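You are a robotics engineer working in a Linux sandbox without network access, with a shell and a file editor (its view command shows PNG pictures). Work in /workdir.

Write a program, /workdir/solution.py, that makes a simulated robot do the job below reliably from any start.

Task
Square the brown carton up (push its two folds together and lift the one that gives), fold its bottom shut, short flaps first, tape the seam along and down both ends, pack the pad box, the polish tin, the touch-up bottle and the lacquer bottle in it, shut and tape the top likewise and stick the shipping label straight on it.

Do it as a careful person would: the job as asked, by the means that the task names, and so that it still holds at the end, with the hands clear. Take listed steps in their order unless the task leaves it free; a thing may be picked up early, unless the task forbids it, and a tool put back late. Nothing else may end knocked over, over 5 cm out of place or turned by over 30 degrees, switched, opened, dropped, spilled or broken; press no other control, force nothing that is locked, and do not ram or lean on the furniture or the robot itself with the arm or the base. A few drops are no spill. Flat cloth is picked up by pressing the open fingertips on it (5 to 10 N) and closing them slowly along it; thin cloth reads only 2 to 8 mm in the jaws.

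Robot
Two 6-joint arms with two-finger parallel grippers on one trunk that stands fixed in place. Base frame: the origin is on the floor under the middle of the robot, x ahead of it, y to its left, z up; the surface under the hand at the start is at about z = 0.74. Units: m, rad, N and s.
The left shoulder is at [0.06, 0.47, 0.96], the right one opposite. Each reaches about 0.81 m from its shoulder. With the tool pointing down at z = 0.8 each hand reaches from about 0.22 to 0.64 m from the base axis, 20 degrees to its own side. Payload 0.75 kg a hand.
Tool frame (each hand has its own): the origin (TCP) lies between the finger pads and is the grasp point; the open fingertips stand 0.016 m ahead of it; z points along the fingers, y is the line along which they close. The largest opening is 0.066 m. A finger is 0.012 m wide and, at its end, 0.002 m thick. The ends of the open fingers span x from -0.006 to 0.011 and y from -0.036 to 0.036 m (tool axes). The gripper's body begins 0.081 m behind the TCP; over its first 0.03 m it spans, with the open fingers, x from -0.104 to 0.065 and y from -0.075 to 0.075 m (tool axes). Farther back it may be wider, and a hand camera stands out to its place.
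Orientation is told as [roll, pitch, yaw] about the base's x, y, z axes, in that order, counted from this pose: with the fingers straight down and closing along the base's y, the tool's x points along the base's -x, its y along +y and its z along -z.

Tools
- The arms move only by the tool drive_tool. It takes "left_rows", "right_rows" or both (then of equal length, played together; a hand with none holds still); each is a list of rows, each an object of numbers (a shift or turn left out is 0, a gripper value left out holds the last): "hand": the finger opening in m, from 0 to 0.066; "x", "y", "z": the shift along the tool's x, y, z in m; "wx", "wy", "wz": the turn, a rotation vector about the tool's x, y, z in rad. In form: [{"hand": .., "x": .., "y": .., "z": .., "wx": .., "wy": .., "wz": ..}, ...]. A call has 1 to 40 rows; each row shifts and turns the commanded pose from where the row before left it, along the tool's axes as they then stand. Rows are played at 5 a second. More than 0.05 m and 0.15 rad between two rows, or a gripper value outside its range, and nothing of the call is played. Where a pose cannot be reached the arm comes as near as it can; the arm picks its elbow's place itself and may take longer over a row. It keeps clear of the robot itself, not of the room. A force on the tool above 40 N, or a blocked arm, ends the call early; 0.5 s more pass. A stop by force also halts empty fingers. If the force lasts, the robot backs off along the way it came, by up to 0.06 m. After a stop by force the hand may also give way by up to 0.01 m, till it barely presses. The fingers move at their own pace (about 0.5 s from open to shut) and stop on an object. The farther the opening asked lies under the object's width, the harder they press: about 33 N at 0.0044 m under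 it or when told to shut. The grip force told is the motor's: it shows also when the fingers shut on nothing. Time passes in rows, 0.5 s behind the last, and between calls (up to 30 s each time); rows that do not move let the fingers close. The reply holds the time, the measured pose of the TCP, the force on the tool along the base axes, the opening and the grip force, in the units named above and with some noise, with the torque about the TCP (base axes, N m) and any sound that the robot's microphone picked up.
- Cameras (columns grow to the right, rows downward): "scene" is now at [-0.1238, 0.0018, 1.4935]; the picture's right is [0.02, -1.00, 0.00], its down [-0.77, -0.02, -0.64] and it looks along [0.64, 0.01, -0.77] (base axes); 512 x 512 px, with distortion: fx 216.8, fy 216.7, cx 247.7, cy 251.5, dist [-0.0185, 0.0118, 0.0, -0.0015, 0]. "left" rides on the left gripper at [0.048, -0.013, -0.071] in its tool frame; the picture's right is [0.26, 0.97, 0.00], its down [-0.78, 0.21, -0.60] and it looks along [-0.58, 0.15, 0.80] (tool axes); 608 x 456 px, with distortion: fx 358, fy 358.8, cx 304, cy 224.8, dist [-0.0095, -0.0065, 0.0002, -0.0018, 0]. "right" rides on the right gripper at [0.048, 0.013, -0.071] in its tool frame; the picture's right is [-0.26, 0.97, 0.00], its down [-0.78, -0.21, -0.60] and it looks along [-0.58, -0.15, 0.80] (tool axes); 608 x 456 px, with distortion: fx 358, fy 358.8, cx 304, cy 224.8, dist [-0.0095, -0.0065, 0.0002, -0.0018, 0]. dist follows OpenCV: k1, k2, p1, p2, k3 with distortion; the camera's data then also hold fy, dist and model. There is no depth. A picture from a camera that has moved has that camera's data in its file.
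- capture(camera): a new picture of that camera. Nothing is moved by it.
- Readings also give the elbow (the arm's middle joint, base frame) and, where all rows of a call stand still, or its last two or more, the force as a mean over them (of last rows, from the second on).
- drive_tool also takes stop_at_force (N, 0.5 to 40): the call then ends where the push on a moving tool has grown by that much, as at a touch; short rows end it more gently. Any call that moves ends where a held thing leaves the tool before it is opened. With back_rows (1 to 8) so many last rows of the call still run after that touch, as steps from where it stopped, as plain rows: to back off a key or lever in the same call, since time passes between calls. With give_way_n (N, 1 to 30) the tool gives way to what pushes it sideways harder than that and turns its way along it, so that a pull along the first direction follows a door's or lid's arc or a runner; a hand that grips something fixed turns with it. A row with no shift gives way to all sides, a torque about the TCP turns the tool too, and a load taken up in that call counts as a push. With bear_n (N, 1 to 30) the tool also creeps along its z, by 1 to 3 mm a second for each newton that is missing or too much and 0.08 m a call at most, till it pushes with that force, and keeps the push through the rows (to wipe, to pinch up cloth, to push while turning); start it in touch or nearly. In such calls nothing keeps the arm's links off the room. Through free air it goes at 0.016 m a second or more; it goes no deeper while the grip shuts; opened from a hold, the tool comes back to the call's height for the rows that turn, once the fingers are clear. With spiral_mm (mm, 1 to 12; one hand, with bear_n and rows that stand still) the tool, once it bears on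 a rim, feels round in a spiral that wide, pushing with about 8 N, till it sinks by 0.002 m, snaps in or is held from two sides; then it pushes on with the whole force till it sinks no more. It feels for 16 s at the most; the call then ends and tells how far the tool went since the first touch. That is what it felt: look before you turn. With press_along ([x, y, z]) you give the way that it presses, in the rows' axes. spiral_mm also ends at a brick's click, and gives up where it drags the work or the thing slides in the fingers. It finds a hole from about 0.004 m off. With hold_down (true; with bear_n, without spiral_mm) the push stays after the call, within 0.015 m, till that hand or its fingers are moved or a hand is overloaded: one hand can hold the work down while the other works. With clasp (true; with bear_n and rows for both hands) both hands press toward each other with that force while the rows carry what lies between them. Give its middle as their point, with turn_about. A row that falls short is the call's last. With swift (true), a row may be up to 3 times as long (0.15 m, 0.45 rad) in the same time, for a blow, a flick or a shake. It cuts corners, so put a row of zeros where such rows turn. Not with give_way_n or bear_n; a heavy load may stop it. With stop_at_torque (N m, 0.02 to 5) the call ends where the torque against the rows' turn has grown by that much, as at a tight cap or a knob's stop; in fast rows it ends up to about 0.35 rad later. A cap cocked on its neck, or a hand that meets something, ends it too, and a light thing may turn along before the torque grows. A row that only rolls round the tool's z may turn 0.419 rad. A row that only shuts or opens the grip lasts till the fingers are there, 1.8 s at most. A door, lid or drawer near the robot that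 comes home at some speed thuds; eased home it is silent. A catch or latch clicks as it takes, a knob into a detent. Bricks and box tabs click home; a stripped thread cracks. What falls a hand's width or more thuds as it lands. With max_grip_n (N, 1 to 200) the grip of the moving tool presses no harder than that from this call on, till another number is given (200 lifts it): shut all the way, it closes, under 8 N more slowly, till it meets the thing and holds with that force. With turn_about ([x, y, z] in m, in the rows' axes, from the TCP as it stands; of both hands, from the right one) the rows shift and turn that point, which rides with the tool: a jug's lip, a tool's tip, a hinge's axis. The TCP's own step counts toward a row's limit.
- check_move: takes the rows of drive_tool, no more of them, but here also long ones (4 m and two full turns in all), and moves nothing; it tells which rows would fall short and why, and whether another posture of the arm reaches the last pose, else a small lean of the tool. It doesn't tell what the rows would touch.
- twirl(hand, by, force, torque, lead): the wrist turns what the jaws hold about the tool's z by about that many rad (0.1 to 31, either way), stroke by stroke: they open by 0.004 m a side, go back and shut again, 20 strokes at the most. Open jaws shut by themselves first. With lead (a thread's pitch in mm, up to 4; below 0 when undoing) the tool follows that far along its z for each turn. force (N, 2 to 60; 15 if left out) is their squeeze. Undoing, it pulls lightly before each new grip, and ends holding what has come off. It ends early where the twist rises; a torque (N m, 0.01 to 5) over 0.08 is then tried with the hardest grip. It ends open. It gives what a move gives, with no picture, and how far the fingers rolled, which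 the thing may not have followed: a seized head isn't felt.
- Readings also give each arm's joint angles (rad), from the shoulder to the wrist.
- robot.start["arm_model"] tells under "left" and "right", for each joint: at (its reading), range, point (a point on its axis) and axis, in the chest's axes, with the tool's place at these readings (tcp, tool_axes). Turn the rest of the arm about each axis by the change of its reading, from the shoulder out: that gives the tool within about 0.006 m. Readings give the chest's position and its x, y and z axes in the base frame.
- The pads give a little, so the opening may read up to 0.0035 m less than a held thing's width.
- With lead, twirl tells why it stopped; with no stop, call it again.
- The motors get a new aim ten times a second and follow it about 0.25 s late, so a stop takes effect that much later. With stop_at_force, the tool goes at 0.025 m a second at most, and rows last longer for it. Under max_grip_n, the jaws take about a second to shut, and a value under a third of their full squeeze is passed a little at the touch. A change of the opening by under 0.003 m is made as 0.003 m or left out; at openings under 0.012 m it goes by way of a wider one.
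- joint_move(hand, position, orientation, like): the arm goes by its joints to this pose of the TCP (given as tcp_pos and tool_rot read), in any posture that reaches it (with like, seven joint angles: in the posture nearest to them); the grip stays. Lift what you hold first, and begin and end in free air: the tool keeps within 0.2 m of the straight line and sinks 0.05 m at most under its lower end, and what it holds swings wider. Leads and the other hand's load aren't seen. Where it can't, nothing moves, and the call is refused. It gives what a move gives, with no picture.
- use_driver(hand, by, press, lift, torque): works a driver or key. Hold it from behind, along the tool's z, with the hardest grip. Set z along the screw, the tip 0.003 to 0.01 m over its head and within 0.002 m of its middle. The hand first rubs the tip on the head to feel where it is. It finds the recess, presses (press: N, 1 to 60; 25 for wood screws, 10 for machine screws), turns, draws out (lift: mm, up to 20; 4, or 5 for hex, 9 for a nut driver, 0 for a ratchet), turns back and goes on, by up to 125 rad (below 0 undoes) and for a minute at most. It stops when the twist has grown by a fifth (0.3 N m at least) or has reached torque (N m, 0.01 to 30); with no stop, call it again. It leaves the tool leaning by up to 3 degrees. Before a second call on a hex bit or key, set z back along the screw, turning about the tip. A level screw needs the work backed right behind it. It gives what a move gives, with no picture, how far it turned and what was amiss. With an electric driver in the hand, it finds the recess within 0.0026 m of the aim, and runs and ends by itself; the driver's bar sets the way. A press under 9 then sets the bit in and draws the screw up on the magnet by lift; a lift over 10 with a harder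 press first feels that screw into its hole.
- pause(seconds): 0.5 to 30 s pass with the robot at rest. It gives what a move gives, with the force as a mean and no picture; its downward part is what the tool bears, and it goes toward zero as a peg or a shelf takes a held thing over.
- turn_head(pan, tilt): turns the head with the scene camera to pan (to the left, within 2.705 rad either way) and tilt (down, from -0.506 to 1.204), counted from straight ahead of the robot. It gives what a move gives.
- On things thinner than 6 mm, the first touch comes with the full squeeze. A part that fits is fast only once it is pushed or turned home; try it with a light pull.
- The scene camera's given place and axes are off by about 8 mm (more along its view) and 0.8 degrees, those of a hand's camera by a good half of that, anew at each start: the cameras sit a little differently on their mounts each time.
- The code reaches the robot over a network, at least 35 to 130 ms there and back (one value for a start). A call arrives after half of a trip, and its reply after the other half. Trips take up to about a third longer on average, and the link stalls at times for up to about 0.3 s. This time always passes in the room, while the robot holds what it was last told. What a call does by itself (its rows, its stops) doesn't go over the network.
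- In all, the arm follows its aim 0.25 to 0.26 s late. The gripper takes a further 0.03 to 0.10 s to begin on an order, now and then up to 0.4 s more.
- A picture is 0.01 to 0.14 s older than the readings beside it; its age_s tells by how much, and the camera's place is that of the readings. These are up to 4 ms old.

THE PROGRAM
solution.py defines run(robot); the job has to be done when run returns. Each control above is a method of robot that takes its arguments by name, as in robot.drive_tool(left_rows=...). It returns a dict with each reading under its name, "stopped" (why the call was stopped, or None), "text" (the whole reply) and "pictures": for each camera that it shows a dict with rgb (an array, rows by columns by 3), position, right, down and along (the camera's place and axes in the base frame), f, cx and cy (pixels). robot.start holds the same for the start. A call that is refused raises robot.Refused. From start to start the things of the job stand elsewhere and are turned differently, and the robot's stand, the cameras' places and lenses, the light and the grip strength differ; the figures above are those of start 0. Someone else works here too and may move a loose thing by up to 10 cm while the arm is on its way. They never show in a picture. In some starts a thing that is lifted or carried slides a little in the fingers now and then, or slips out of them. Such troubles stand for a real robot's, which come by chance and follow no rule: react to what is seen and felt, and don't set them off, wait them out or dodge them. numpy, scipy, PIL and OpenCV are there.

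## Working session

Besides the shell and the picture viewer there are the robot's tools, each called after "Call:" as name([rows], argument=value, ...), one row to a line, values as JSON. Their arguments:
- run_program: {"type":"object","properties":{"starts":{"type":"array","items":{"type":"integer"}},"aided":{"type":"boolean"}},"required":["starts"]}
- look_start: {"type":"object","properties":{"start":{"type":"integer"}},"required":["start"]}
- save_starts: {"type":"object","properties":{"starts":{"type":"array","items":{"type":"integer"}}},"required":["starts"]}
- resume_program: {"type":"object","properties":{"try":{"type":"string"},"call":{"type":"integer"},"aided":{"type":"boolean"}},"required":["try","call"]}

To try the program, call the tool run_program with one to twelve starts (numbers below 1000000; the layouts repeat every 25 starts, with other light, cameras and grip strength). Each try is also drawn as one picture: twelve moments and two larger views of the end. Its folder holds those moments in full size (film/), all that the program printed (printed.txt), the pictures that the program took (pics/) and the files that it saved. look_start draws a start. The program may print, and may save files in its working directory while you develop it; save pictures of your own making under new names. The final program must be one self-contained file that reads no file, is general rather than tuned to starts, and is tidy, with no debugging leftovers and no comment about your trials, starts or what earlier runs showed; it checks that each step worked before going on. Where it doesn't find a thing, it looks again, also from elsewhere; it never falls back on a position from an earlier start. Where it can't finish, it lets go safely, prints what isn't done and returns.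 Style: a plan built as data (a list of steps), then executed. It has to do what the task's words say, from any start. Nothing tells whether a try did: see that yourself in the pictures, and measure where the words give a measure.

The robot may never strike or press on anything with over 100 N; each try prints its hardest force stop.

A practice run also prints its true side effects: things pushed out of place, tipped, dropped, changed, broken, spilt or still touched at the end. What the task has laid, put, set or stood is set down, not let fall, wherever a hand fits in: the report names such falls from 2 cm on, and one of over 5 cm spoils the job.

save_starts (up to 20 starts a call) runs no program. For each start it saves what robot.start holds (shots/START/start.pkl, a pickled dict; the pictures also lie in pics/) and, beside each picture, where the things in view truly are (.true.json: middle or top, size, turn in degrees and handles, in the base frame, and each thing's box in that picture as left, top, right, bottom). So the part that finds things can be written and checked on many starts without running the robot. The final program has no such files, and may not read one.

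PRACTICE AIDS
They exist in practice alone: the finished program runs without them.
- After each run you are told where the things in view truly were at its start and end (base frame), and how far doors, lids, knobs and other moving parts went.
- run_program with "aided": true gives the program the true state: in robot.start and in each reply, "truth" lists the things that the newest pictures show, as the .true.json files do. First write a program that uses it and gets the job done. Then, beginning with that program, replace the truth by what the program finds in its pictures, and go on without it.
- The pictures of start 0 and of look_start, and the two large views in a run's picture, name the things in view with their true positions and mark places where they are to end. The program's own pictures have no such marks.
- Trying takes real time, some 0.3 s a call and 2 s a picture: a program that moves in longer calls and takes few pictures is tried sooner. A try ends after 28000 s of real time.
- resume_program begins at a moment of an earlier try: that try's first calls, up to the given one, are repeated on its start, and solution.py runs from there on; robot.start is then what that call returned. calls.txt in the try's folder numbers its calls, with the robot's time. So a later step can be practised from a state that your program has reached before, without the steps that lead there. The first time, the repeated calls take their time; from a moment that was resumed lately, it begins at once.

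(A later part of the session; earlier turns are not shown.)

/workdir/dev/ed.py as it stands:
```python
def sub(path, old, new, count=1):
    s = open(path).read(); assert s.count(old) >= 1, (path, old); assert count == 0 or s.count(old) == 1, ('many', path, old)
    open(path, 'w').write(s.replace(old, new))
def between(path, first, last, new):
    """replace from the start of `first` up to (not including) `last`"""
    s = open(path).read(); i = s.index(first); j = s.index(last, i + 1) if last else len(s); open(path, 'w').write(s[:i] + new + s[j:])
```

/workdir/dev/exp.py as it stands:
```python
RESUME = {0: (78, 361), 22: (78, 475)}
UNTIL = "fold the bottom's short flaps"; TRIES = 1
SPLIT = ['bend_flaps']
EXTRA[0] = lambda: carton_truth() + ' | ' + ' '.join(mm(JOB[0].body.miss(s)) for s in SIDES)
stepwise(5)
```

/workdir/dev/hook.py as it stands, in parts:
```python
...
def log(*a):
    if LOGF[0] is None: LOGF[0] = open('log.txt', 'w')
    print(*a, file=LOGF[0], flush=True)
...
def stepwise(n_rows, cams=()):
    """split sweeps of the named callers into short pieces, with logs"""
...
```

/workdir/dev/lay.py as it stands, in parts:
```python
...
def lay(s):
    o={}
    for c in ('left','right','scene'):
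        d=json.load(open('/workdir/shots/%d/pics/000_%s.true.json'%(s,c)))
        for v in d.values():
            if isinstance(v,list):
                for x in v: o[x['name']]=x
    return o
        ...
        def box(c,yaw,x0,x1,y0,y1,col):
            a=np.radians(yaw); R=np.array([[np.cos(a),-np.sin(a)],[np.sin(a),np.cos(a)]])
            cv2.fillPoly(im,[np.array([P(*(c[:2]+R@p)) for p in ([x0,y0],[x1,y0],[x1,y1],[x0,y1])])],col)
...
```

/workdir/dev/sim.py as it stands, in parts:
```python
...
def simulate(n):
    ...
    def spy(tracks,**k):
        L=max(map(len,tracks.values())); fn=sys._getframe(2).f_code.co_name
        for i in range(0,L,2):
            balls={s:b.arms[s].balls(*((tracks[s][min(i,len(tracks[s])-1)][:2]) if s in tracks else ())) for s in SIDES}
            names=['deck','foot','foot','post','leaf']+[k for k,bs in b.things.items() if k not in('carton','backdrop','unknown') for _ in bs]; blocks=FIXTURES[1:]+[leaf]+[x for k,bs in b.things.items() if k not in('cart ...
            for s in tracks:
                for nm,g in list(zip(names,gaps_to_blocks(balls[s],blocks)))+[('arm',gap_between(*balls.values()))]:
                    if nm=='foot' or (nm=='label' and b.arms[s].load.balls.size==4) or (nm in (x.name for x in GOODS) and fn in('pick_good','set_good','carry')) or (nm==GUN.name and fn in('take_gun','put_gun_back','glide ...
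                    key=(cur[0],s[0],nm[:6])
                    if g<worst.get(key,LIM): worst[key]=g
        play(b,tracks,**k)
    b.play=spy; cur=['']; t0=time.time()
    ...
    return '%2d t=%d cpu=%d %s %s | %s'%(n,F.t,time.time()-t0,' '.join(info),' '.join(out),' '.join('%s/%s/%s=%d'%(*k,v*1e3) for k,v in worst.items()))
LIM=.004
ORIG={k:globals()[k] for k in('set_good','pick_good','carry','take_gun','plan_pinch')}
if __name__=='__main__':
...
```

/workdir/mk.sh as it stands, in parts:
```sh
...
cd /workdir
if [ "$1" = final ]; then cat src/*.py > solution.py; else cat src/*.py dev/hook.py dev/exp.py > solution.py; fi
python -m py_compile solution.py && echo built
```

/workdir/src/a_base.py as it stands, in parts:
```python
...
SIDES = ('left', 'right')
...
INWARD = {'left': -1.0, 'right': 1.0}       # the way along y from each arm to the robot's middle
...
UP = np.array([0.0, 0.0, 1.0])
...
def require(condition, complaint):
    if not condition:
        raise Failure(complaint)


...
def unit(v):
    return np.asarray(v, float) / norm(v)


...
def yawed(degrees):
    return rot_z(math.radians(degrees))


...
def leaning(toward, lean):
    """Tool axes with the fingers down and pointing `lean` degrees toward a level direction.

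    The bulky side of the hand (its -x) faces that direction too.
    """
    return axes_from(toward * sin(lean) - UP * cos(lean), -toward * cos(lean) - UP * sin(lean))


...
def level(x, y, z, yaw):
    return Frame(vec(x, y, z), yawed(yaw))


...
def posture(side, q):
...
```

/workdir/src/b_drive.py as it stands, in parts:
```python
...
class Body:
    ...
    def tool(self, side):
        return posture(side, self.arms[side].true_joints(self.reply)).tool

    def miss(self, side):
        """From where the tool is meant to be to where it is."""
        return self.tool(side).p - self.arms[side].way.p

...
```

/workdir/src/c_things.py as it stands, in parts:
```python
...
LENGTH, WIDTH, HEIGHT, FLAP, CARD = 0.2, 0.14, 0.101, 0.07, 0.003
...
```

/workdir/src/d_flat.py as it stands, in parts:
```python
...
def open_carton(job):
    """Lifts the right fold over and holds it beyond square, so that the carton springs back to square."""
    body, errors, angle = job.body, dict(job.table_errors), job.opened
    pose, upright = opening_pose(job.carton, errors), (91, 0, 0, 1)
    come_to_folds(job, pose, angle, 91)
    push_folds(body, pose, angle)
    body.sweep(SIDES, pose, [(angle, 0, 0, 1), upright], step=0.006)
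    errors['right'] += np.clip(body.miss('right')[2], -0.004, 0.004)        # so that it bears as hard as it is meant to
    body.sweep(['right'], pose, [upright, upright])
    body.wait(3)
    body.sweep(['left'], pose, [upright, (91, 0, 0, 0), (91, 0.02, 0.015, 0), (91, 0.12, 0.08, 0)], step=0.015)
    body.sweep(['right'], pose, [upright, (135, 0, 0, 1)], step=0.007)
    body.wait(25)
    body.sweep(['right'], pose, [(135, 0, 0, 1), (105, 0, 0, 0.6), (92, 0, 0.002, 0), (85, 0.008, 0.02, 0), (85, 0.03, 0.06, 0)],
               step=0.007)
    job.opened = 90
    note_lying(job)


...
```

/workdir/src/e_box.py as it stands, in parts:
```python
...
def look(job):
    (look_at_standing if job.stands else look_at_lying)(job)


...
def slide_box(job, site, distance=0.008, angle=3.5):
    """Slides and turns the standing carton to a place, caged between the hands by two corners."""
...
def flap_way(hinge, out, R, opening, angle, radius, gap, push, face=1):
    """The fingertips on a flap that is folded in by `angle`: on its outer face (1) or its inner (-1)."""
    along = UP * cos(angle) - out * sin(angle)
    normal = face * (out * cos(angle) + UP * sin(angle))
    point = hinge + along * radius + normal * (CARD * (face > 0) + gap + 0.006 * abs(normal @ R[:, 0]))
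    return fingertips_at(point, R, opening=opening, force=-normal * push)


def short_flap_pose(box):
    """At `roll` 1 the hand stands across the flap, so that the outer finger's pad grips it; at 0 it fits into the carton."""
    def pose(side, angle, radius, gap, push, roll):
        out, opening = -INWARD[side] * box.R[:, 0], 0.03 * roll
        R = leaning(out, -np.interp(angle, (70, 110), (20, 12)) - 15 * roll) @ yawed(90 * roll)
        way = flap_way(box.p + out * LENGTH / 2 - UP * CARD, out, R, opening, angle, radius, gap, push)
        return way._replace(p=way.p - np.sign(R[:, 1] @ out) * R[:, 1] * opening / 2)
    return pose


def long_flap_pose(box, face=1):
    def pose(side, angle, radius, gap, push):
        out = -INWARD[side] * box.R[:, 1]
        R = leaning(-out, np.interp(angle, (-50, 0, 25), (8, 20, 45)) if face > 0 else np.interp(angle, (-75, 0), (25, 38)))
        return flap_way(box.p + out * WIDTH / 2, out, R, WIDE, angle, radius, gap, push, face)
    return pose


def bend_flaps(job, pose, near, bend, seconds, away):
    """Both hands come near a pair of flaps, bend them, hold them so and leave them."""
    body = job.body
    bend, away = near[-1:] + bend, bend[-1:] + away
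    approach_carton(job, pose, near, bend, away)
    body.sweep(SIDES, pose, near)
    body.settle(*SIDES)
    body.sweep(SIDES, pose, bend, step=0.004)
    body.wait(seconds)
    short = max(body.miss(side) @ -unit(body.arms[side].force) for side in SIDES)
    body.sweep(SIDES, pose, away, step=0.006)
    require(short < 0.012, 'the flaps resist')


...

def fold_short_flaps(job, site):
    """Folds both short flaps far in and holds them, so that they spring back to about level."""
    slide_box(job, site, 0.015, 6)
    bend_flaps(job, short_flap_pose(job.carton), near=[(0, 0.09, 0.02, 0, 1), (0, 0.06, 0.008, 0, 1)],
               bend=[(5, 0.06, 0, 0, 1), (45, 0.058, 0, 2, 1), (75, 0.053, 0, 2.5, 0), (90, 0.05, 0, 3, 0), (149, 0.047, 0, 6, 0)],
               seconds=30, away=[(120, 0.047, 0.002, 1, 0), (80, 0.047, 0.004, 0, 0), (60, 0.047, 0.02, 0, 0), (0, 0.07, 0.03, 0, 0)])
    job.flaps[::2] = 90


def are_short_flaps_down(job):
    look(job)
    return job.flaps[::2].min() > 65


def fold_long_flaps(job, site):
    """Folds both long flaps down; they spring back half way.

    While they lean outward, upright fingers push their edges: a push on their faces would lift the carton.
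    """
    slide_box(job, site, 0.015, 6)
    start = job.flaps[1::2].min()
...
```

Call:
resume_program(try="078_start0", call=361, aided=true)

```text
start 0: the program ran to its end; ended at 732 s after 37 calls; force stops 0; side effects: none; picture: runs/079_start0/film.png
truly, at the start (base frame, m): brown carton middle [0.296, 0.103, 0.742], turned -79.0 degrees; pad box middle [0.515, -0.037, 0.754], turned 75.0 degrees; brown carton inside top [0.252, 0.095, 0.813], turned -79.0 degrees; polish tin middle [0.538, -0.177, 0.753], turned 131.0 degrees; touch-up bottle middle [0.37, -0.224, 0.777], turned 67.0 degrees; lacquer bottle middle [0.519, 0.082, 0.777], turned 141.0 degrees; shipping label middle [0.554, 0.186, 0.815], turned -81.0 degrees; brown carton back wall middle [0.322, -0.035, 0.751], turned to 178.0 degrees (shut 90.0, open 0.0); brown carton back bottom flap middle [0.237, -0.051, 0.751], turned to 0.0 degrees (shut 90.0, open 0.0); brown carton back top flap middle [0.406, -0.018, 0.751], turned to 0.0 degrees (shut 90.0, open 0.0); brown carton left wall middle [0.29, 0.133, 0.748], turned to 2.0 degrees (shut 90.0, open 0.0); brown carton left bottom flap middle [0.209, 0.117, 0.748], turned to 0.0 degrees (shut 90.0, open 0.0); brown carton front top flap middle [0.38, 0.119, 0.742], turned to 0.0 degrees (shut 90.0, open 0.0); brown carton left top flap middle [0.371, 0.148, 0.748], turned to 0.0 degrees (shut 90.0, open 0.0); label feeder middle [0.592, 0.192, 0.777], turned -81.0 degrees
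truly, at the end (base frame, m): brown carton middle [0.286, 0.037, 0.861], turned -114.0 degrees; brown carton inside top [0.351, 0.008, 0.906], turned -114.0 degrees; polish tin middle [0.411, -0.549, 0.753], turned 87.0 degrees; touch-up bottle middle [0.505, -0.491, 0.777], turned 18.0 degrees; lacquer bottle middle [0.414, -0.671, 0.777], turned 65.0 degrees; shipping label middle [0.554, 0.186, 0.815], turned -81.0 degrees; brown carton front bottom flap middle [0.263, 0.047, 0.938], turned to -44.2 degrees (shut 90.0, open 0.0); brown carton right bottom flap middle [0.324, -0.05, 0.911], turned to 84.9 degrees (shut 90.0, open 0.0); brown carton left bottom flap middle [0.38, 0.07, 0.91], turned to 86.6 degrees (shut 90.0, open 0.0); brown carton right wall middle [0.31, -0.083, 0.861], turned to 91.5 degrees (shut 90.0, open 0.0); brown carton back bottom flap middle [0.439, -0.028, 0.939], turned to -40.5 degrees (shut 90.0, open 0.0); brown carton left wall middle [0.394, 0.102, 0.861], turned to 91.5 degrees (shut 90.0, open 0.0); brown carton back wall middle [0.418, -0.018, 0.861], turned to 88.5 degrees (shut 90.0, open 0.0); brown carton right top flap middle [0.31, -0.083, 0.779], turned to -0.0 degrees (shut 90.0, open 0.0); brown carton left top flap middle [0.394, 0.102, 0.779], turned to 0.4 degrees (shut 90.0, open 0.0); brown carton front top flap middle [0.286, 0.037, 0.775], turned to 0.5 degrees (shut 90.0, open 0.0)
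truly, parts that move: brown carton back wall turns from 90 (shut) to 0 (open) degrees: 178 at the start, 45 to 178 on the way, 88.5 at the end; brown carton back bottom flap turns from 90 (shut) to 0 (open) degrees: 0 at the start, -74.8 to 0.1 on the way, -40.5 at the end; brown carton back top flap turns from 90 (shut) to 0 (open) degrees: 0 at the start, 0 to 1.9 on the way, 1.7 at the end; brown carton left wall turns from 90 (shut) to 0 (open) degrees: 2 at the start, 2 to 135 on the way, 91.5 at the end; brown carton left bottom flap turns from 90 (shut) to 0 (open) degrees: 0 at the start, 0 to 144.2 on the way, 86.6 at the end; brown carton front top flap turns from 90 (shut) to 0 (open) degrees: 0 at the start, -0.1 to 1.3 on the way, 0.5 at the end; brown carton left top flap turns from 90 (shut) to 0 (open) degrees: 0 at the start, 0 to 0.4 on the way, 0.4 at the end; brown carton right bottom flap turns from 90 (shut) to 0 (open) degrees: -0 at the start, -0 to 140.4 on the way, 84.9 at the end
done
```

```bash
cd /workdir && grep -v 'fit #' runs/079_start0/log.txt | sed 's/fb=-4. kb=-4. //' | cut -c1-150
```

```text
resumed (78, 0, 361)
## fold the bottom's short flaps #361 c0 t=651
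     . #367 c3 0 kt=1 lw=87 mid(343 10 861) c(296 64 861) y-137 t90 | (2 -2 0) (2 2 2)
   #367 c3 bend_flaps 0,0.06,0.008,0,1 kt=1 lw=87 mid(343 10 861) c(296 64 861) y-137 t90 | miss (2 -2 0) (2 2 2) op (30 30) 
     . #368 c3 0 kt=1 lw=87 mid(343 10 861) c(296 64 861) y-137 t90 | (-1 1 0) (2 1 0)
     . #369 c3 0 kt=1 lw=87 mid(343 10 861) c(296 64 861) y-137 t90 | (-1 -1 0) (0 0 -1)
     . #370 c3 0 lb=4 lw=87 rb=4 mid(344 12 861) c(297 66 861) y-136 t90 | (4 5 1) (-2 -3 -3)
     . #371 c3 5 lb=17 lw=88 rb=19 mid(346 14 861) c(298 67 861) y-137 t90 | (9 9 4) (-2 -3 -1)
     . #372 c3 10 lb=37 lw=88 rb=41 mid(346 14 861) c(297 67 861) y-137 t90 | (6 6 4) (-2 -1 -2)
     . #373 c3 15 lb=36 lw=89 rb=43 mid(346 14 861) c(297 67 862) y-137 t90 | (8 6 9) (-2 -1 -1)
     . #374 c3 20 lb=43 lw=90 rb=47 mid(346 14 861) c(297 65 861) y-137 t90 | (6 3 7) (-2 -2 -2)
     . #375 c3 25 lb=50 lw=90 rb=50 mid(346 13 861) c(296 65 861) y-137 t90 | (3 1 2) (-1 -1 0)
     . #376 c3 30 lb=52 lw=91 rb=53 mid(344 11 861) c(293 62 861) y-136 t90 | (2 0 3) (1 -1 3)
     . #377 c3 35 kt=1 lb=59 lw=93 rb=57 mid(341 10 861) c(287 57 861) y-135 t90 | (-4 -4 0) (1 0 4)
     . #378 c3 40 kt=1 lb=65 lw=93 rb=60 mid(340 9 861) c(285 56 861) y-134 t90 | (-7 -6 -3) (3 2 6)
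     . #379 c3 45 lb=61 lw=97 rb=68 mid(332 3 861) c(272 44 861) y-131 t90 | (-4 -2 0) (0 0 2)
     . #380 c3 50 lb=57 lw=98 rb=72 mid(330 1 861) c(269 39 861) y-131 t90 | (-3 -1 4) (-1 0 1)
     . #381 c3 55 lb=58 lw=98 rb=76 mid(329 -1 861) c(268 38 861) y-130 t90 | (-3 0 5) (-2 1 0)
     . #382 c3 60 lb=59 lw=96 rb=79 mid(329 -1 861) c(268 38 861) y-129 t90 | (-2 0 6) (-3 1 -1)
     . #383 c3 65 lb=74 lw=92 rb=93 mid(330 -1 861) c(272 42 861) y-129 t90 | (-4 -1 10) (1 -2 -1)
     . #384 c3 70 lb=118 lw=92 rb=112 mid(330 -1 861) c(272 42 861) y-129 t90 | (-5 -2 0) (-1 -3 -2)
     . #385 c3 75 lb=144 lw=93 rb=136 mid(348 3 861) c(283 35 861) y-120 t90 | (5 5 -1) (-5 -1 -2)
     . #386 c3 80 lb=144 lw=93 rb=139 mid(348 3 861) c(283 35 861) y-120 t90 | (3 3 2) (-5 -1 1)
   #386 c3 bend_flaps 149,0.047,0,6,0 lb=144 lw=93 rb=139 mid(348 3 861) c(283 35 861) y-120 t90 | miss (3 3 2) (-5 -1 1) op (0 0) 
   #387 c3 bend_flaps wait lb=144 lw=93 rb=140 mid(349 4 861) c(284 36 862) y-120 t90 | miss (4 4 1) (-7 -2 3) op (0 0) 
     . #388 c3 0 lb=108 lw=92 rb=115 mid(352 10 861) c(285 38 861) y-115 t90 | (2 4 1) (-5 0 -1)
     . #389 c3 5 lb=86 lw=91 rb=84 mid(352 9 861) c(286 37 861) y-114 t90 | (-1 2 2) (0 0 1)
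     . #390 c3 10 lb=86 lw=91 rb=84 mid(352 9 861) c(286 37 861) y-114 t90 | (0 2 2) (0 -1 1)
     . #391 c3 15 lb=86 lw=91 rb=84 mid(352 9 861) c(286 37 861) y-114 t90 | (-1 0 8) (1 -2 0)
     . #392 c3 20 lb=86 lw=91 rb=84 mid(352 9 861) c(286 37 861) y-114 t90 | (-1 1 0) (0 -1 -1)
     . #393 c3 25 lb=86 lw=91 rb=84 mid(352 9 861) c(286 37 861) y-114 t90 | (-1 2 0) (1 -2 -1)
   #393 c3 bend_flaps 0,0.07,0.03,0,0 lb=86 lw=91 rb=84 mid(352 9 861) c(286 37 861) y-114 t90 | miss (-1 2 0) (1 -2 -1) op (0 0) 
   LOOK #398 c6 (352 11 912) y65.4 [ 91  90 -45  88 -42] | true lb=86 lw=91 rb=84 mid(352 9 861) c(286 37 861) y-114 t90
## end #398 c6 t=732
```

```bash
cd /workdir && python - <<'E'
exec(open('dev/ed.py').read())
E_='src/e_box.py'
between(E_,'def short_flap_pose(box):','def long_flap_pose','''def short_flap_pose(box, across):
    """A hand that stands `across` the flap grips it with its outer finger's pad; one that does not fits into the carton."""
    def pose(side, angle, radius, gap, push):
        out, opening = -INWARD[side] * box.R[:, 0], 0.03 * across
        R = leaning(out, -np.interp(angle, (70, 110), (20, 12)) - 15 * across) @ yawed(90 * across)
        way = flap_way(box.p + out * LENGTH / 2 - UP * CARD, out, R, opening, angle, radius, gap, push)
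        return way._replace(p=way.p - np.sign(R[:, 1] @ out) * R[:, 1] * opening / 2)
    return pose


''')
between(E_,'def fold_short_flaps(job, site):','def are_short_flaps_down','''def fold_short_flaps(job, site):
    """Folds both short flaps down, then far in, and holds them so that they spring back to about level.

    The first push is made with the pads, as the open carton would buckle between slippery fingers.
    """
    slide_box(job, site, 0.015, 6)
    if job.flaps[::2].min() < 25:
        bend_flaps(job, short_flap_pose(job.carton, across=True), near=[(0, 0.09, 0.02, 0), (0, 0.06, 0.008, 0)],
                   bend=[(5, 0.06, 0, 0), (45, 0.058, 0, 2), (90, 0.055, 0, 3)], seconds=5,
                   away=[(60, 0.056, 0, 0), (30, 0.058, 0.004, 0), (20, 0.07, 0.025, 0)])
        job.flaps[::2] = 48
        look(job)
    start = np.clip(job.flaps[::2].min(), 0, 70)
    bend_flaps(job, short_flap_pose(job.carton, across=False), near=[(start, 0.06, 0.04, 0), (start, 0.053, 0.01, 0)],
               bend=[(start, 0.053, 0, 0), (90, 0.05, 0, 2.5), (149, 0.047, 0, 6)], seconds=30,
               away=[(120, 0.047, 0.002, 1), (80, 0.047, 0.004, 0), (60, 0.047, 0.02, 0), (30, 0.06, 0.04, 0)])
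    job.flaps[::2] = 90


''')
sub('dev/exp.py','UNTIL = "fold the bottom\'s short flaps"','UNTIL = "fold the bottom\'s long flaps"')
sub('dev/exp.py','stepwise(5)','stepwise(8)')
E
./mk.sh; export OMP_NUM_THREADS=1 OPENBLAS_NUM_THREADS=1; python dev/sim.py 0 9 2>&1 | cut -c1-300
```

```text
built
 0 t=488 cpu=4 tou:r9 pol:r9 pad:r19 lac:r39 FAIL 6fold_short: the flaps resist @fold_short_flaps:180>bend_flaps:154 | 
 9 t=479 cpu=4 pad:r0 lac:r9 pol:r9 tou:r19 FAIL 6fold_short: the flaps resist @fold_short_flaps:180>bend_flaps:154 | 3square_car/l/tape g=-2
```

Call:
resume_program(try="078_start0", call=361, aided=true)

```text
start 0: the program ran to its end; ended at 789 s after 67 calls; force stops 0; side effects: none; picture: runs/080_start0/film.png
truly, at the start (base frame, m): brown carton middle [0.296, 0.103, 0.742], turned -79.0 degrees; pad box middle [0.515, -0.037, 0.754], turned 75.0 degrees; brown carton inside top [0.252, 0.095, 0.813], turned -79.0 degrees; polish tin middle [0.538, -0.177, 0.753], turned 131.0 degrees; touch-up bottle middle [0.37, -0.224, 0.777], turned 67.0 degrees; lacquer bottle middle [0.519, 0.082, 0.777], turned 141.0 degrees; shipping label middle [0.554, 0.186, 0.815], turned -81.0 degrees; brown carton back wall middle [0.322, -0.035, 0.751], turned to 178.0 degrees (shut 90.0, open 0.0); brown carton back bottom flap middle [0.237, -0.051, 0.751], turned to 0.0 degrees (shut 90.0, open 0.0); brown carton back top flap middle [0.406, -0.018, 0.751], turned to 0.0 degrees (shut 90.0, open 0.0); brown carton left wall middle [0.29, 0.133, 0.748], turned to 2.0 degrees (shut 90.0, open 0.0); brown carton left bottom flap middle [0.209, 0.117, 0.748], turned to 0.0 degrees (shut 90.0, open 0.0); brown carton front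 top flap middle [0.38, 0.119, 0.742], turned to 0.0 degrees (shut 90.0, open 0.0); brown carton left top flap middle [0.371, 0.148, 0.748], turned to 0.0 degrees (shut 90.0, open 0.0); label feeder middle [0.592, 0.192, 0.777], turned -81.0 degrees
truly, at the end (base frame, m): brown carton middle [0.299, 0.061, 0.861], turned -136.0 degrees; pad box middle [0.505, -0.609, 0.754], turned 3.0 degrees; brown carton inside top [0.348, 0.009, 0.906], turned -136.0 degrees; polish tin middle [0.411, -0.549, 0.753], turned 87.0 degrees; touch-up bottle middle [0.505, -0.491, 0.777], turned 18.0 degrees; lacquer bottle middle [0.414, -0.671, 0.777], turned 65.0 degrees; shipping label middle [0.554, 0.186, 0.815], turned -81.0 degrees; brown carton front bottom flap middle [0.318, 0.041, 0.935], turned to 49.9 degrees (shut 90.0, open 0.0); brown carton right bottom flap middle [0.299, -0.04, 0.908], turned to 90.0 degrees (shut 90.0, open 0.0); brown carton back bottom flap middle [0.374, -0.027, 0.934], turned to 52.8 degrees (shut 90.0, open 0.0); brown carton right wall middle [0.272, -0.064, 0.861], turned to 87.4 degrees (shut 90.0, open 0.0); brown carton left bottom flap middle [0.393, 0.053, 0.908], turned to 90.2 degrees (shut 90.0, open 0.0); brown carton back wall middle [0.393, -0.047, 0.861], turned to 92.6 degrees (shut 90.0, open 0.0); brown carton left wall middle [0.42, 0.077, 0.861], turned to 87.4 degrees (shut 90.0, open 0.0); brown carton right top flap middle [0.272, -0.063, 0.779], turned to -0.0 degrees (shut 90.0, open 0.0); brown carton front top flap middle [0.3, 0.06, 0.775], turned to 1.9 degrees (shut 90.0, open 0.0)
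truly, parts that move: brown carton back wall turns from 90 (shut) to 0 (open) degrees: 178 at the start, 90 to 178 on the way, 92.6 at the end; brown carton back bottom flap turns from 90 (shut) to 0 (open) degrees: 0 at the start, -40.7 to 90.4 on the way, 52.8 at the end; brown carton back top flap turns from 90 (shut) to 0 (open) degrees: 0 at the start, 0 to 4.8 on the way, 0.7 at the end; brown carton left wall turns from 90 (shut) to 0 (open) degrees: 2 at the start, 2 to 90 on the way, 87.4 at the end; brown carton left bottom flap turns from 90 (shut) to 0 (open) degrees: 0 at the start, 0 to 149 on the way, 90.2 at the end; brown carton front top flap turns from 90 (shut) to 0 (open) degrees: 0 at the start, -2.6 to 2.5 on the way, 1.9 at the end; brown carton left top flap turns from 90 (shut) to 0 (open) degrees: 0 at the start, 0 to 0.4 on the way, 0.4 at the end; brown carton right bottom flap turns from 90 (shut) to 0 (open) degrees: -0 at the start, -0 to 148.7 on the way, 90 at the end
done
```

```bash
cd /workdir && grep -v 'fit #' runs/080_start0/log.txt | sed 's/fb=-4. kb=-4. //; s/ c([0-9 ]*)//' | cut -c1-130
```

```text
resumed (78, 0, 361)
## fold the bottom's short flaps #361 c0 t=651
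     . #367 c3 0 kt=1 lw=87 mid(343 10 861) y-137 t90 | (2 -1 0) (2 2 2)
   #367 c3 bend_flaps 0,0.06,0.008,0 kt=1 lw=87 mid(343 10 861) y-137 t90 | miss (2 -1 0) (2 2 2) op (30 30) 
     . #368 c3 0 kt=1 lw=87 mid(343 10 861) y-137 t90 | (0 0 0) (2 1 0)
     . #369 c3 0 kt=1 lw=87 mid(343 10 861) y-137 t90 | (0 0 0) (0 -2 0)
     . #370 c3 0 kt=1 lw=87 mid(343 10 861) y-137 t90 | (0 0 1) (-1 -1 -1)
     . #371 c3 0 lb=11 lw=89 rb=14 mid(344 12 861) y-137 t90 | (7 6 4) (-3 -1 -2)
     . #372 c3 8 lb=38 lw=90 rb=43 mid(344 13 861) y-137 t90 | (7 4 8) (-4 -1 1)
     . #373 c3 16 lb=70 lw=89 rb=76 mid(344 14 861) y-137 t90 | (1 0 6) (-3 0 1)
     . #374 c3 24 lb=79 lw=89 rb=90 mid(344 12 861) y-137 t90 | (0 -1 8) (-2 -1 -1)
   #374 c3 bend_flaps 90,0.055,0,3 lb=79 lw=89 rb=90 mid(344 12 861) y-137 t90 | miss (0 -1 8) (-2 -1 -1) op (30 29) 
   #375 c3 bend_flaps wait lb=80 lw=89 rb=90 mid(344 12 861) y-137 t90 | miss (-1 -2 7) (-2 -1 -1) op (30 29) 
     . #376 c3 0 lb=45 lw=89 rb=52 mid(344 12 861) y-137 t90 | (1 1 4) (-2 -2 -1)
     . #377 c3 8 kt=1 lb=45 lw=89 rb=52 mid(344 12 861) y-137 t90 | (0 0 -1) (0 -2 0)
     . #378 c3 16 kt=1 lb=45 lw=89 rb=52 mid(344 12 861) y-137 t90 | (0 1 0) (-1 -2 -1)
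   #378 c3 bend_flaps 20,0.07,0.025,0 kt=1 lb=45 lw=89 rb=52 mid(344 12 861) y-137 t90 | miss (0 1 0) (-1 -2 -1) op (30 30) 
   LOOK #383 c6 (344 14 912) y42.8 [ 90  48 -45  68 -41] | true lb=45 lw=89 rb=52 mid(344 12 861) y-137 t90
     . #389 c9 0 lb=45 lw=89 rb=52 mid(344 12 861) y-137 t90 | (2 0 -3) (1 0 2)
   #389 c9 bend_flaps 47.7,0.053,0.01,0 lb=45 lw=89 rb=52 mid(344 12 861) y-137 t90 | miss (2 0 -3) (1 0 2) op (0 0) 
     . #390 c9 0 lb=45 lw=89 rb=52 mid(344 12 861) y-137 t90 | (0 1 3) (3 3 5)
     . #391 c9 0 lb=45 lw=89 rb=52 mid(344 12 861) y-137 t90 | (-1 1 3) (2 0 1)
     . #392 c9 0 lb=45 lw=89 rb=52 mid(344 12 861) y-137 t90 | (-1 0 0) (1 -1 0)
     . #393 c9 0 lb=67 lw=89 rb=70 mid(344 14 861) y-137 t90 | (0 -2 0) (-2 -1 -3)
     . #394 c9 8 lb=97 lw=89 rb=107 mid(344 14 861) y-137 t90 | (-2 -4 0) (-2 -1 -3)
     . #395 c9 16 lb=142 lw=89 rb=145 mid(344 14 861) y-137 t90 | (4 2 -1) (-2 -2 -4)
     . #396 c9 24 lb=148 lw=89 rb=148 mid(344 14 861) y-137 t90 | (5 3 -2) (-2 -2 -2)
   #396 c9 bend_flaps 149,0.047,0,6 lb=148 lw=89 rb=148 mid(344 14 861) y-137 t90 | miss (5 3 -2) (-2 -2 -2) op (0 0) 
   #397 c9 bend_flaps wait lb=149 lw=89 rb=148 mid(344 13 861) y-137 t90 | miss (6 2 -2) (-3 -3 0) op (0 0) 
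     . #398 c9 0 lb=90 lw=89 rb=97 mid(344 12 861) y-137 t90 | (-1 -1 1) (0 0 -2)
     . #399 c9 8 lb=90 lw=89 rb=90 mid(344 12 861) y-137 t90 | (-1 -3 2) (-1 -1 -2)
     . #400 c9 16 lb=90 lw=89 rb=90 mid(344 12 861) y-137 t90 | (-2 -3 2) (1 -1 -2)
     . #401 c9 24 lb=90 lw=89 rb=90 mid(344 12 861) y-137 t90 | (-1 -2 1) (1 -1 -3)
   #401 c9 bend_flaps 30,0.06,0.04,0 lb=90 lw=89 rb=90 mid(344 12 861) y-137 t90 | miss (-1 -2 1) (1 -1 -3) op (0 0) 
   LOOK #406 c12 (344 14 912) y43.1 [ 89  94 -44  89 -43] | true kt=1 lb=90 lw=89 rb=90 mid(344 12 861) y-137 t90
## fold the bottom's long flaps #406 c12 t=746
     . #412 c15 0 kt=1 lb=90 lw=89 rb=90 mid(344 12 861) y-137 t90 | (2 0 -1) (2 1 4)
   #412 c15 bend_flaps -59.1,0.075,0.01,0 kt=1 lb=90 lw=89 rb=90 mid(344 12 861) y-137 t90 | miss (2 0 -1) (2 1 4) op (66 66) 
     . #413 c15 0 kt=1 lb=90 lw=89 rb=90 mid(344 12 861) y-137 t90 | (3 -1 0) (1 1 -1)
     . #414 c15 0 kt=1 lb=90 lw=89 rb=90 mid(344 12 861) y-137 t90 | (-1 -1 0) (0 1 -1)
     . #415 c15 0 fb=-35 ft=-2 kb=-23 kt=4 lb=90 lw=90 rb=90 mid(350 6 861) y-137 t90 | (0 -3 5) (6 -4 7)
     . #416 c15 8 fb=-16 kb=8 lb=90 lw=88 rb=90 mid(352 1 861) y-137 t90 | (1 -4 6) (1 1 8)
     . #417 c15 16 fb=11 kb=26 lb=90 lw=87 rb=90 mid(346 7 864) y-136 t88 | (2 -3 4) (-8 10 11)
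     . #418 c15 24 fb=21 ft=2 kb=47 lb=90 lw=87 rb=90 mid(347 6 861) y-136 t90 | (2 -2 3) (-8 9 -2)
     . #419 c15 32 fb=57 ft=2 kb=78 lb=90 lw=87 rb=90 mid(346 6 861) y-136 t90 | (1 -1 3) (-1 2 -5)
     . #420 c15 40 fb=84 ft=1 kb=90 lb=90 lw=87 rb=90 mid(347 6 861) y-136 t90 | (2 -2 3) (3 -2 1)
   #420 c15 bend_flaps 90,0.045,0,7 fb=84 ft=1 kb=90 lb=90 lw=87 rb=90 mid(347 6 861) y-136 t90 | miss (2 -2 3) (3 -2 1) op (66 66
   #421 c15 bend_flaps wait fb=86 ft=1 kb=90 lb=90 lw=87 rb=90 mid(347 6 861) y-136 t90 | miss (2 -2 2) (3 -2 1) op (66 66) 
     . #422 c15 0 fb=49 ft=1 kb=52 lb=90 lw=87 rb=90 mid(346 6 861) y-136 t90 | (1 -1 2) (2 0 -2)
     . #423 c15 8 fb=49 ft=1 kb=52 lb=90 lw=87 rb=90 mid(346 6 861) y-136 t90 | (-1 -2 1) (2 -2 1)
   #423 c15 bend_flaps 30,0.06,0.03,0 fb=49 ft=1 kb=52 lb=90 lw=87 rb=90 mid(346 6 861) y-136 t90 | miss (-1 -2 1) (2 -2 1) op (66
   LOOK #428 c18 (346 7 912) y43.2 [ 87 100  52  90  55] | true fb=49 ft=1 kb=52 lb=90 lw=87 rb=90 mid(346 6 861) y-136 t90
## end #428 c18 t=788
```

```bash
cd /workdir && python - <<'E'
exec(open('dev/ed.py').read())
E_='src/e_box.py'
sub(E_,"    short = max(body.miss(side) @ -unit(body.arms[side].force) for side in SIDES)\n","")
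sub(E_,"    require(short < 0.012, 'the flaps resist')\n","")
sub(E_,'''    slide_box(job, site, 0.015, 6)
    start = job.flaps[1::2].min()
''','''    if job.attempt and job.flaps[1::2].max() < 25:      # the short flaps may be in their way
        for action in (flare_long_flaps, fold_short_flaps):
            action(job, site)
            look(job)
    slide_box(job, site, 0.015, 6)
    start = job.flaps[1::2].min()
''')
sub(E_,"job.flaps[::2].min() > 65","job.flaps[::2].min() > 70")
sub('dev/sim.py',"                    key=(cur[0],s[0],nm[:6])\n","                    key=(cur[0],s[0],nm[:6])\n                    if VERB and g<LIM: print(key,fn,i,L,round(g*1e3),posture(s,tracks[s][min(i,len(tracks[s])-1)][0]).tool.p)\n")
sub('dev/sim.py',"LIM=.004\n","LIM=.004; import os; VERB=os.environ.get('VERB')\n")
E
export OMP_NUM_THREADS=1 OPENBLAS_NUM_THREADS=1; VERB=1 python dev/sim.py 9 2>&1 | cut -c1-300 | grep -v label; python - <<'E'
exec(open('/workdir/dev/lay.py').read().split("if __name__")[0])
for n in (9,11,14,22,0): o=lay(n); print(n,o.get('red tape gun',{}).get('centre'),o.get('red tape gun',{}).get('yaw'),o['shipping label']['centre'])
E
```

```text
('3square_car', 'l', 'tape g') sweep 6 11 -3 [0.36  0.109 0.799]
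('3square_car', 'l', 'tape g') sweep 8 11 3 [0.36  0.134 0.815]
('6fold_short', 'l', 'arm') sweep 16 25 4 [0.387 0.052 0.913]
('6fold_short', 'r', 'arm') sweep 16 25 4 [ 0.303 -0.022  0.913]
('9turn_box_o', 'l', 'tape g') approach 24 25 3 [0.36  0.07  0.874]
('9turn_box_o', 'l', 'tape g') sweep 10 22 3 [0.36  0.035 0.815]
('9turn_box_o', 'l', 'tape g') sweep 12 22 3 [0.36  0.035 0.815]
('9turn_box_o', 'l', 'tape g') sweep 14 22 3 [0.36  0.043 0.815]
('15fold_short', 'l', 'arm') sweep 16 25 4 [0.392 0.041 0.844]
('15fold_short', 'r', 'arm') sweep 16 25 4 [ 0.308 -0.035  0.844]
9 [0.407, 0.284, 0.769] 2.0 [0.576, 0.14, 0.815]
11 [0.407, 0.284, 0.769] 2.0 [0.576, 0.14, 0.815]
14 [0.406, 0.334, 0.769] 2.0 [0.576, 0.19, 0.815]
22 [0.407, 0.284, 0.769] 2.0 [0.576, 0.14, 0.815]
0 None None [0.554, 0.186, 0.815]
```

```bash
cd /workdir && python - <<'E'
exec(open('dev/ed.py').read())
sub('src/d_flat.py',"(91, 0.02, 0.015, 0), (91, 0.12, 0.08, 0)], step=0.015)","(91, 0.012, 0.02, 0), (91, 0.05, 0.075, 0), (91, 0.12, 0.1, 0)],\n               step=0.015)")
E
echo "TRIES = 5" > dev/exp.py; export OMP_NUM_THREADS=1 OPENBLAS_NUM_THREADS=1; python dev/sim.py 9 14 2>&1 | cut -c1-300; ./mk.sh
cat > dev/sum.sh <<'E'
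#!/bin/sh
# failures and moves of a run, by start
for d in /workdir/runs/$1_start*; do echo "== ${d##*/}: $(tail -1 $d/printed.txt | cut -c1-150) $(grep '^##' $d/log.txt | tail -1)"; awk '/^##/{s=$0} /FAIL|MOVED/{if(s){print s;s=""}; print}' $d/log.txt | cut -c1-${2:-200}; done
E
chmod +x dev/sum.sh
```

```text
 9 t=1369 cpu=14 pad:r0 lac:r9 pol:r9 tou:r19 pinch25/0  | 6fold_short/l/arm=3 6fold_short/r/arm=3 9turn_box_o/l/tape g=2 15fold_short/l/arm=3 15fold_short/r/arm=3 18stick_labe/l/label=1
14 t=1370 cpu=14 lac:r9 pad:r0 tou:r9 pol:r9 pinch25/0  | 6fold_short/l/arm=3 6fold_short/r/arm=3 9turn_box_o/l/tape g=2 15fold_short/l/arm=3 15fold_short/r/arm=3 18stick_labe/l/label=1
built
```

Call:
run_program(starts=[0,3,5,9,10,13,16,22,11,17,8,21], aided=true)

```text
start 0: the program ran to its end; ended at 1661 s after 835 calls; force stops 0; side effects: none; picture: runs/081_start0/film.png
truly, at the start (base frame, m): brown carton middle [0.296, 0.103, 0.742], turned -79.0 degrees; pad box middle [0.515, -0.037, 0.754], turned 75.0 degrees; brown carton inside top [0.252, 0.095, 0.813], turned -79.0 degrees; polish tin middle [0.538, -0.177, 0.753], turned 131.0 degrees; touch-up bottle middle [0.37, -0.224, 0.777], turned 67.0 degrees; lacquer bottle middle [0.519, 0.082, 0.777], turned 141.0 degrees; shipping label middle [0.554, 0.186, 0.815], turned -81.0 degrees; brown carton back wall middle [0.322, -0.035, 0.751], turned to 178.0 degrees (shut 90.0, open 0.0); brown carton back bottom flap middle [0.237, -0.051, 0.751], turned to 0.0 degrees (shut 90.0, open 0.0); brown carton back top flap middle [0.406, -0.018, 0.751], turned to 0.0 degrees (shut 90.0, open 0.0); brown carton left wall middle [0.29, 0.133, 0.748], turned to 2.0 degrees (shut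 90.0, open 0.0); brown carton left bottom flap middle [0.209, 0.117, 0.748], turned to 0.0 degrees (shut 90.0, open 0.0); brown carton front top flap middle [0.38, 0.119, 0.742], turned to 0.0 degrees (shut 90.0, open 0.0); brown carton left top flap middle [0.371, 0.148, 0.748], turned to 0.0 degrees (shut 90.0, open 0.0); label feeder middle [0.592, 0.192, 0.777], turned -81.0 degrees
truly, at the end (base frame, m): brown carton middle [0.433, -0.088, 0.792], turned -93.0 degrees; shipping label middle [0.381, -0.086, 0.845], turned 177.0 degrees; brown carton right top flap middle [0.356, -0.152, 0.839], turned to 90.3 degrees (shut 90.0, open 0.0); red tape gun middle [0.472, 0.364, 0.769], turned 9.0 degrees; brown carton right wall middle [0.355, -0.188, 0.792], turned to 87.8 degrees (shut 90.0, open 0.0); brown carton back top flap middle [0.325, -0.087, 0.843], turned to 90.3 degrees (shut 90.0, open 0.0); brown carton front top flap middle [0.397, -0.086, 0.843], turned to 90.3 degrees (shut 90.0, open 0.0); brown carton back wall middle [0.289, -0.084, 0.792], turned to 92.2 degrees (shut 90.0, open 0.0)
truly, parts that move: brown carton back wall turns from 90 (shut) to 0 (open) degrees: 178 at the start, 45 to 178 on the way, 92.2 at the end; brown carton back bottom flap turns from 90 (shut) to 0 (open) degrees: 0 at the start, -76.9 to 90.4 on the way, 90 at the end; brown carton back top flap turns from 90 (shut) to 0 (open) degrees: 0 at the start, -79.3 to 90.4 on the way, 90.3 at the end; brown carton left wall turns from 90 (shut) to 0 (open) degrees: 2 at the start, 2 to 135 on the way, 87.8 at the end; brown carton left bottom flap turns from 90 (shut) to 0 (open) degrees: 0 at the start, 0 to 148 on the way, 89.7 at the end; brown carton front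 top flap turns from 90 (shut) to 0 (open) degrees: 0 at the start, -85 to 90.4 on the way, 90.3 at the end; brown carton left top flap turns from 90 (shut) to 0 (open) degrees: 0 at the start, 0 to 148.2 on the way, 90.3 at the end; brown carton front bottom flap turns from 90 (shut) to 0 (open) degrees: 0 at the start, -79.5 to 90.3 on the way, 90 at the end
done

start 3: the program ran to its end; ended at 2412 s after 1308 calls; force stops 0; side effects: none; picture: runs/081_start3/film.png
truly, at the start (base frame, m): brown carton middle [0.418, 0.171, 0.742], turned -76.0 degrees; pad box middle [0.621, 0.196, 0.754], turned -136.0 degrees; brown carton inside top [0.374, 0.161, 0.813], turned -76.0 degrees; polish tin middle [0.641, -0.115, 0.753], turned -149.0 degrees; touch-up bottle middle [0.629, 0.121, 0.777], turned 172.0 degrees; lacquer bottle middle [0.724, 0.237, 0.777], turned 172.0 degrees; shipping label middle [0.603, 0.339, 0.815], turned -78.0 degrees; brown carton back bottom flap middle [0.367, 0.015, 0.751], turned to 0.0 degrees (shut 90.0, open 0.0); brown carton back wall middle [0.451, 0.035, 0.751], turned to 178.0 degrees (shut 90.0, open 0.0); brown carton front bottom flap middle [0.334, 0.151, 0.742], turned to 0.0 degrees (shut 90.0, open 0.0); brown carton back top flap middle [0.535, 0.056, 0.751], turned to 0.0 degrees (shut 90.0, open 0.0); brown carton left bottom flap middle [0.331, 0.181, 0.748], turned to 0.0 degrees (shut 90.0, open 0.0); brown carton left wall middle [0.411, 0.201, 0.748], turned to 2.0 degrees (shut 90.0, open 0.0); red tape gun middle [0.432, 0.528, 0.769], turned -3.0 degrees; brown carton left top flap middle [0.491, 0.22, 0.748], turned to 0.0 degrees (shut 90.0, open 0.0); brown carton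 front top flap middle [0.502, 0.192, 0.742], turned to 0.0 degrees (shut 90.0, open 0.0)
truly, at the end (base frame, m): brown carton middle [0.418, -0.103, 0.792], turned -108.0 degrees; shipping label middle [0.603, 0.339, 0.815], turned -78.0 degrees; brown carton right top flap middle [0.327, -0.145, 0.839], turned to 90.1 degrees (shut 90.0, open 0.0); brown carton left top flap middle [0.371, -0.021, 0.839], turned to 90.0 degrees (shut 90.0, open 0.0); brown carton back top flap middle [0.314, -0.075, 0.843], turned to 90.3 degrees (shut 90.0, open 0.0); brown carton right wall middle [0.317, -0.18, 0.792], turned to 87.3 degrees (shut 90.0, open 0.0); brown carton front top flap middle [0.384, -0.091, 0.843], turned to 90.3 degrees (shut 90.0, open 0.0); brown carton left wall middle [0.381, 0.014, 0.792], turned to 87.3 degrees (shut 90.0, open 0.0); brown carton back wall middle [0.28, -0.063, 0.792], turned to 92.7 degrees (shut 90.0, open 0.0)
truly, parts that move: brown carton back bottom flap turns from 90 (shut) to 0 (open) degrees: 0 at the start, -84.8 to 90.4 on the way, 90 at the end; brown carton back wall turns from 90 (shut) to 0 (open) degrees: 178 at the start, 46 to 178 on the way, 92.7 at the end; brown carton front bottom flap turns from 90 (shut) to 0 (open) degrees: 0 at the start, -83.1 to 90.4 on the way, 90 at the end; brown carton back top flap turns from 90 (shut) to 0 (open) degrees: 0 at the start, -84.9 to 90.4 on the way, 90.3 at the end; brown carton left bottom flap turns from 90 (shut) to 0 (open) degrees: 0 at the start, 0 to 148.6 on the way, 89.7 at the end; brown carton left wall turns from 90 (shut) to 0 (open) degrees: 2 at the start, 2 to 134 on the way, 87.3 at the end; brown carton left top flap turns from 90 (shut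) to 0 (open) degrees: 0 at the start, 0 to 148.2 on the way, 90 at the end; brown carton front top flap turns from 90 (shut) to 0 (open) degrees: 0 at the start, -91.4 to 90.4 on the way, 90.3 at the end
Trying to tape the bottom: the tape does not run along the seam.
Trying to tape the top: the tape does not take on the lid.
Trying to tape the top: the tape does not take on the lid.
Trying to stick the label on: the carton does not come along.
Trying to stick the label on: the carton does not come along.
Trying to stick the label on: the carton does not come along.
Trying to stick the label on: the carton does not come along.
Not done: stick the label on

start 5: the program ran to its end; ended at 1058 s after 562 calls; force stops 0; side effects: none; picture: runs/081_start5/film.png
truly, at the start (base frame, m): brown carton middle [0.362, 0.088, 0.742], turned -111.0 degrees; pad box middle [0.567, 0.01, 0.754], turned -117.0 degrees; brown carton inside top [0.32, 0.104, 0.813], turned -111.0 degrees; polish tin middle [0.484, -0.112, 0.753], turned -166.0 degrees; touch-up bottle middle [0.558, 0.118, 0.777], turned 62.0 degrees; lacquer bottle middle [0.498, -0.198, 0.777], turned -92.0 degrees; shipping label middle [0.544, 0.239, 0.815], turned -92.0 degrees; brown carton back wall middle [0.312, -0.042, 0.751], turned to 178.0 degrees (shut 90.0, open 0.0); brown carton back top flap middle [0.393, -0.073, 0.751], turned to 0.0 degrees (shut 90.0, open 0.0); brown carton back bottom flap middle [0.231, -0.011, 0.751], turned to 0.0 degrees (shut 90.0, open 0.0); brown carton front top flap middle [0.443, 0.057, 0.742], turned to 0.0 degrees (shut 90.0, open 0.0); brown carton left wall middle [0.373, 0.116, 0.748], turned to 2.0 degrees (shut 90.0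, open 0.0); brown carton left top flap middle [0.45, 0.087, 0.748], turned to 0.0 degrees (shut 90.0, open 0.0); brown carton left bottom flap middle [0.296, 0.146, 0.748], turned to 0.0 degrees (shut 90.0, open 0.0); brown carton front bottom flap middle [0.281, 0.119, 0.742], turned to 0.0 degrees (shut 90.0, open 0.0); red tape gun middle [0.407, 0.384, 0.769], turned 2.0 degrees
truly, at the end (base frame, m): brown carton middle [0.344, -0.035, 0.792], turned -91.0 degrees; pad box middle [0.504, -0.604, 0.754], turned -177.0 degrees; brown carton inside top [0.273, -0.034, 0.748], turned -91.0 degrees; polish tin middle [0.41, -0.543, 0.753], turned 152.0 degrees; lacquer bottle middle [0.502, -0.483, 0.777], turned -126.0 degrees; shipping label middle [0.544, 0.239, 0.815], turned -92.0 degrees; brown carton right top flap middle [0.272, -0.138, 0.875], turned to 0.0 degrees (shut 90.0, open 0.0); brown carton left top flap middle [0.274, 0.065, 0.875], turned to 0.4 degrees (shut 90.0, open 0.0); brown carton back top flap middle [0.201, -0.038, 0.879], turned to 0.5 degrees (shut 90.0, open 0.0); brown carton right wall middle [0.271, -0.138, 0.792], turned to 88.2 degrees (shut 90.0, open 0.0); brown carton left wall middle [0.274, 0.066, 0.792], turned to 88.2 degrees (shut 90.0, open 0.0); brown carton front top flap middle [0.344, -0.035, 0.879], turned to 0.9 degrees (shut 90.0, open 0.0); brown carton back wall middle [0.201, -0.038, 0.792], turned to 91.8 degrees (shut 90.0, open 0.0); brown carton right bottom flap middle [0.271, -0.102, 0.746], turned to 90.0 degrees (shut 90.0, open 0.0); brown carton left bottom flap middle [0.274, 0.03, 0.746], turned to 90.0 degrees (shut 90.0, open 0.0); brown carton back bottom flap middle [0.236, -0.038, 0.742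], turned to 90.3 degrees (shut 90.0, open 0.0)
truly, parts that move: brown carton back wall turns from 90 (shut) to 0 (open) degrees: 178 at the start, 45 to 178 on the way, 91.8 at the end; brown carton back top flap turns from 90 (shut) to 0 (open) degrees: 0 at the start, -0.2 to 3.2 on the way, 0.5 at the end; brown carton back bottom flap turns from 90 (shut) to 0 (open) degrees: 0 at the start, -87.9 to 90.4 on the way, 90.3 at the end; brown carton front top flap turns from 90 (shut) to 0 (open) degrees: 0 at the start, -0.9 to 2 on the way, 0.9 at the end; brown carton left wall turns from 90 (shut) to 0 (open) degrees: 2 at the start, 2 to 135 on the way, 88.2 at the end; brown carton left top flap turns from 90 (shut) to 0 (open) degrees: 0 at the start, 0 to 0.4 on the way, 0.4 at the end; brown carton left bottom flap turns from 90 (shut) to 0 (open) degrees: 0 at the start, 0 to 148.9 on the way, 90 at the end; brown carton front bottom flap turns from 90 (shut) to 0 (open) degrees: 0 at the start, -84.8 to 90.3 on the way, 90.3 at the end
Trying to spread the top's long flaps: a hand fell short.
Trying to spread the top's long flaps: a hand fell short.
Trying to spread the top's long flaps: a hand fell short.
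Trying to spread the top's long flaps: a hand fell short.
Not done: spread the top's long flaps

start 9: the program ran to its end; ended at 1648 s after 809 calls; force stops 0; side effects: none; picture: runs/081_start9/film.png
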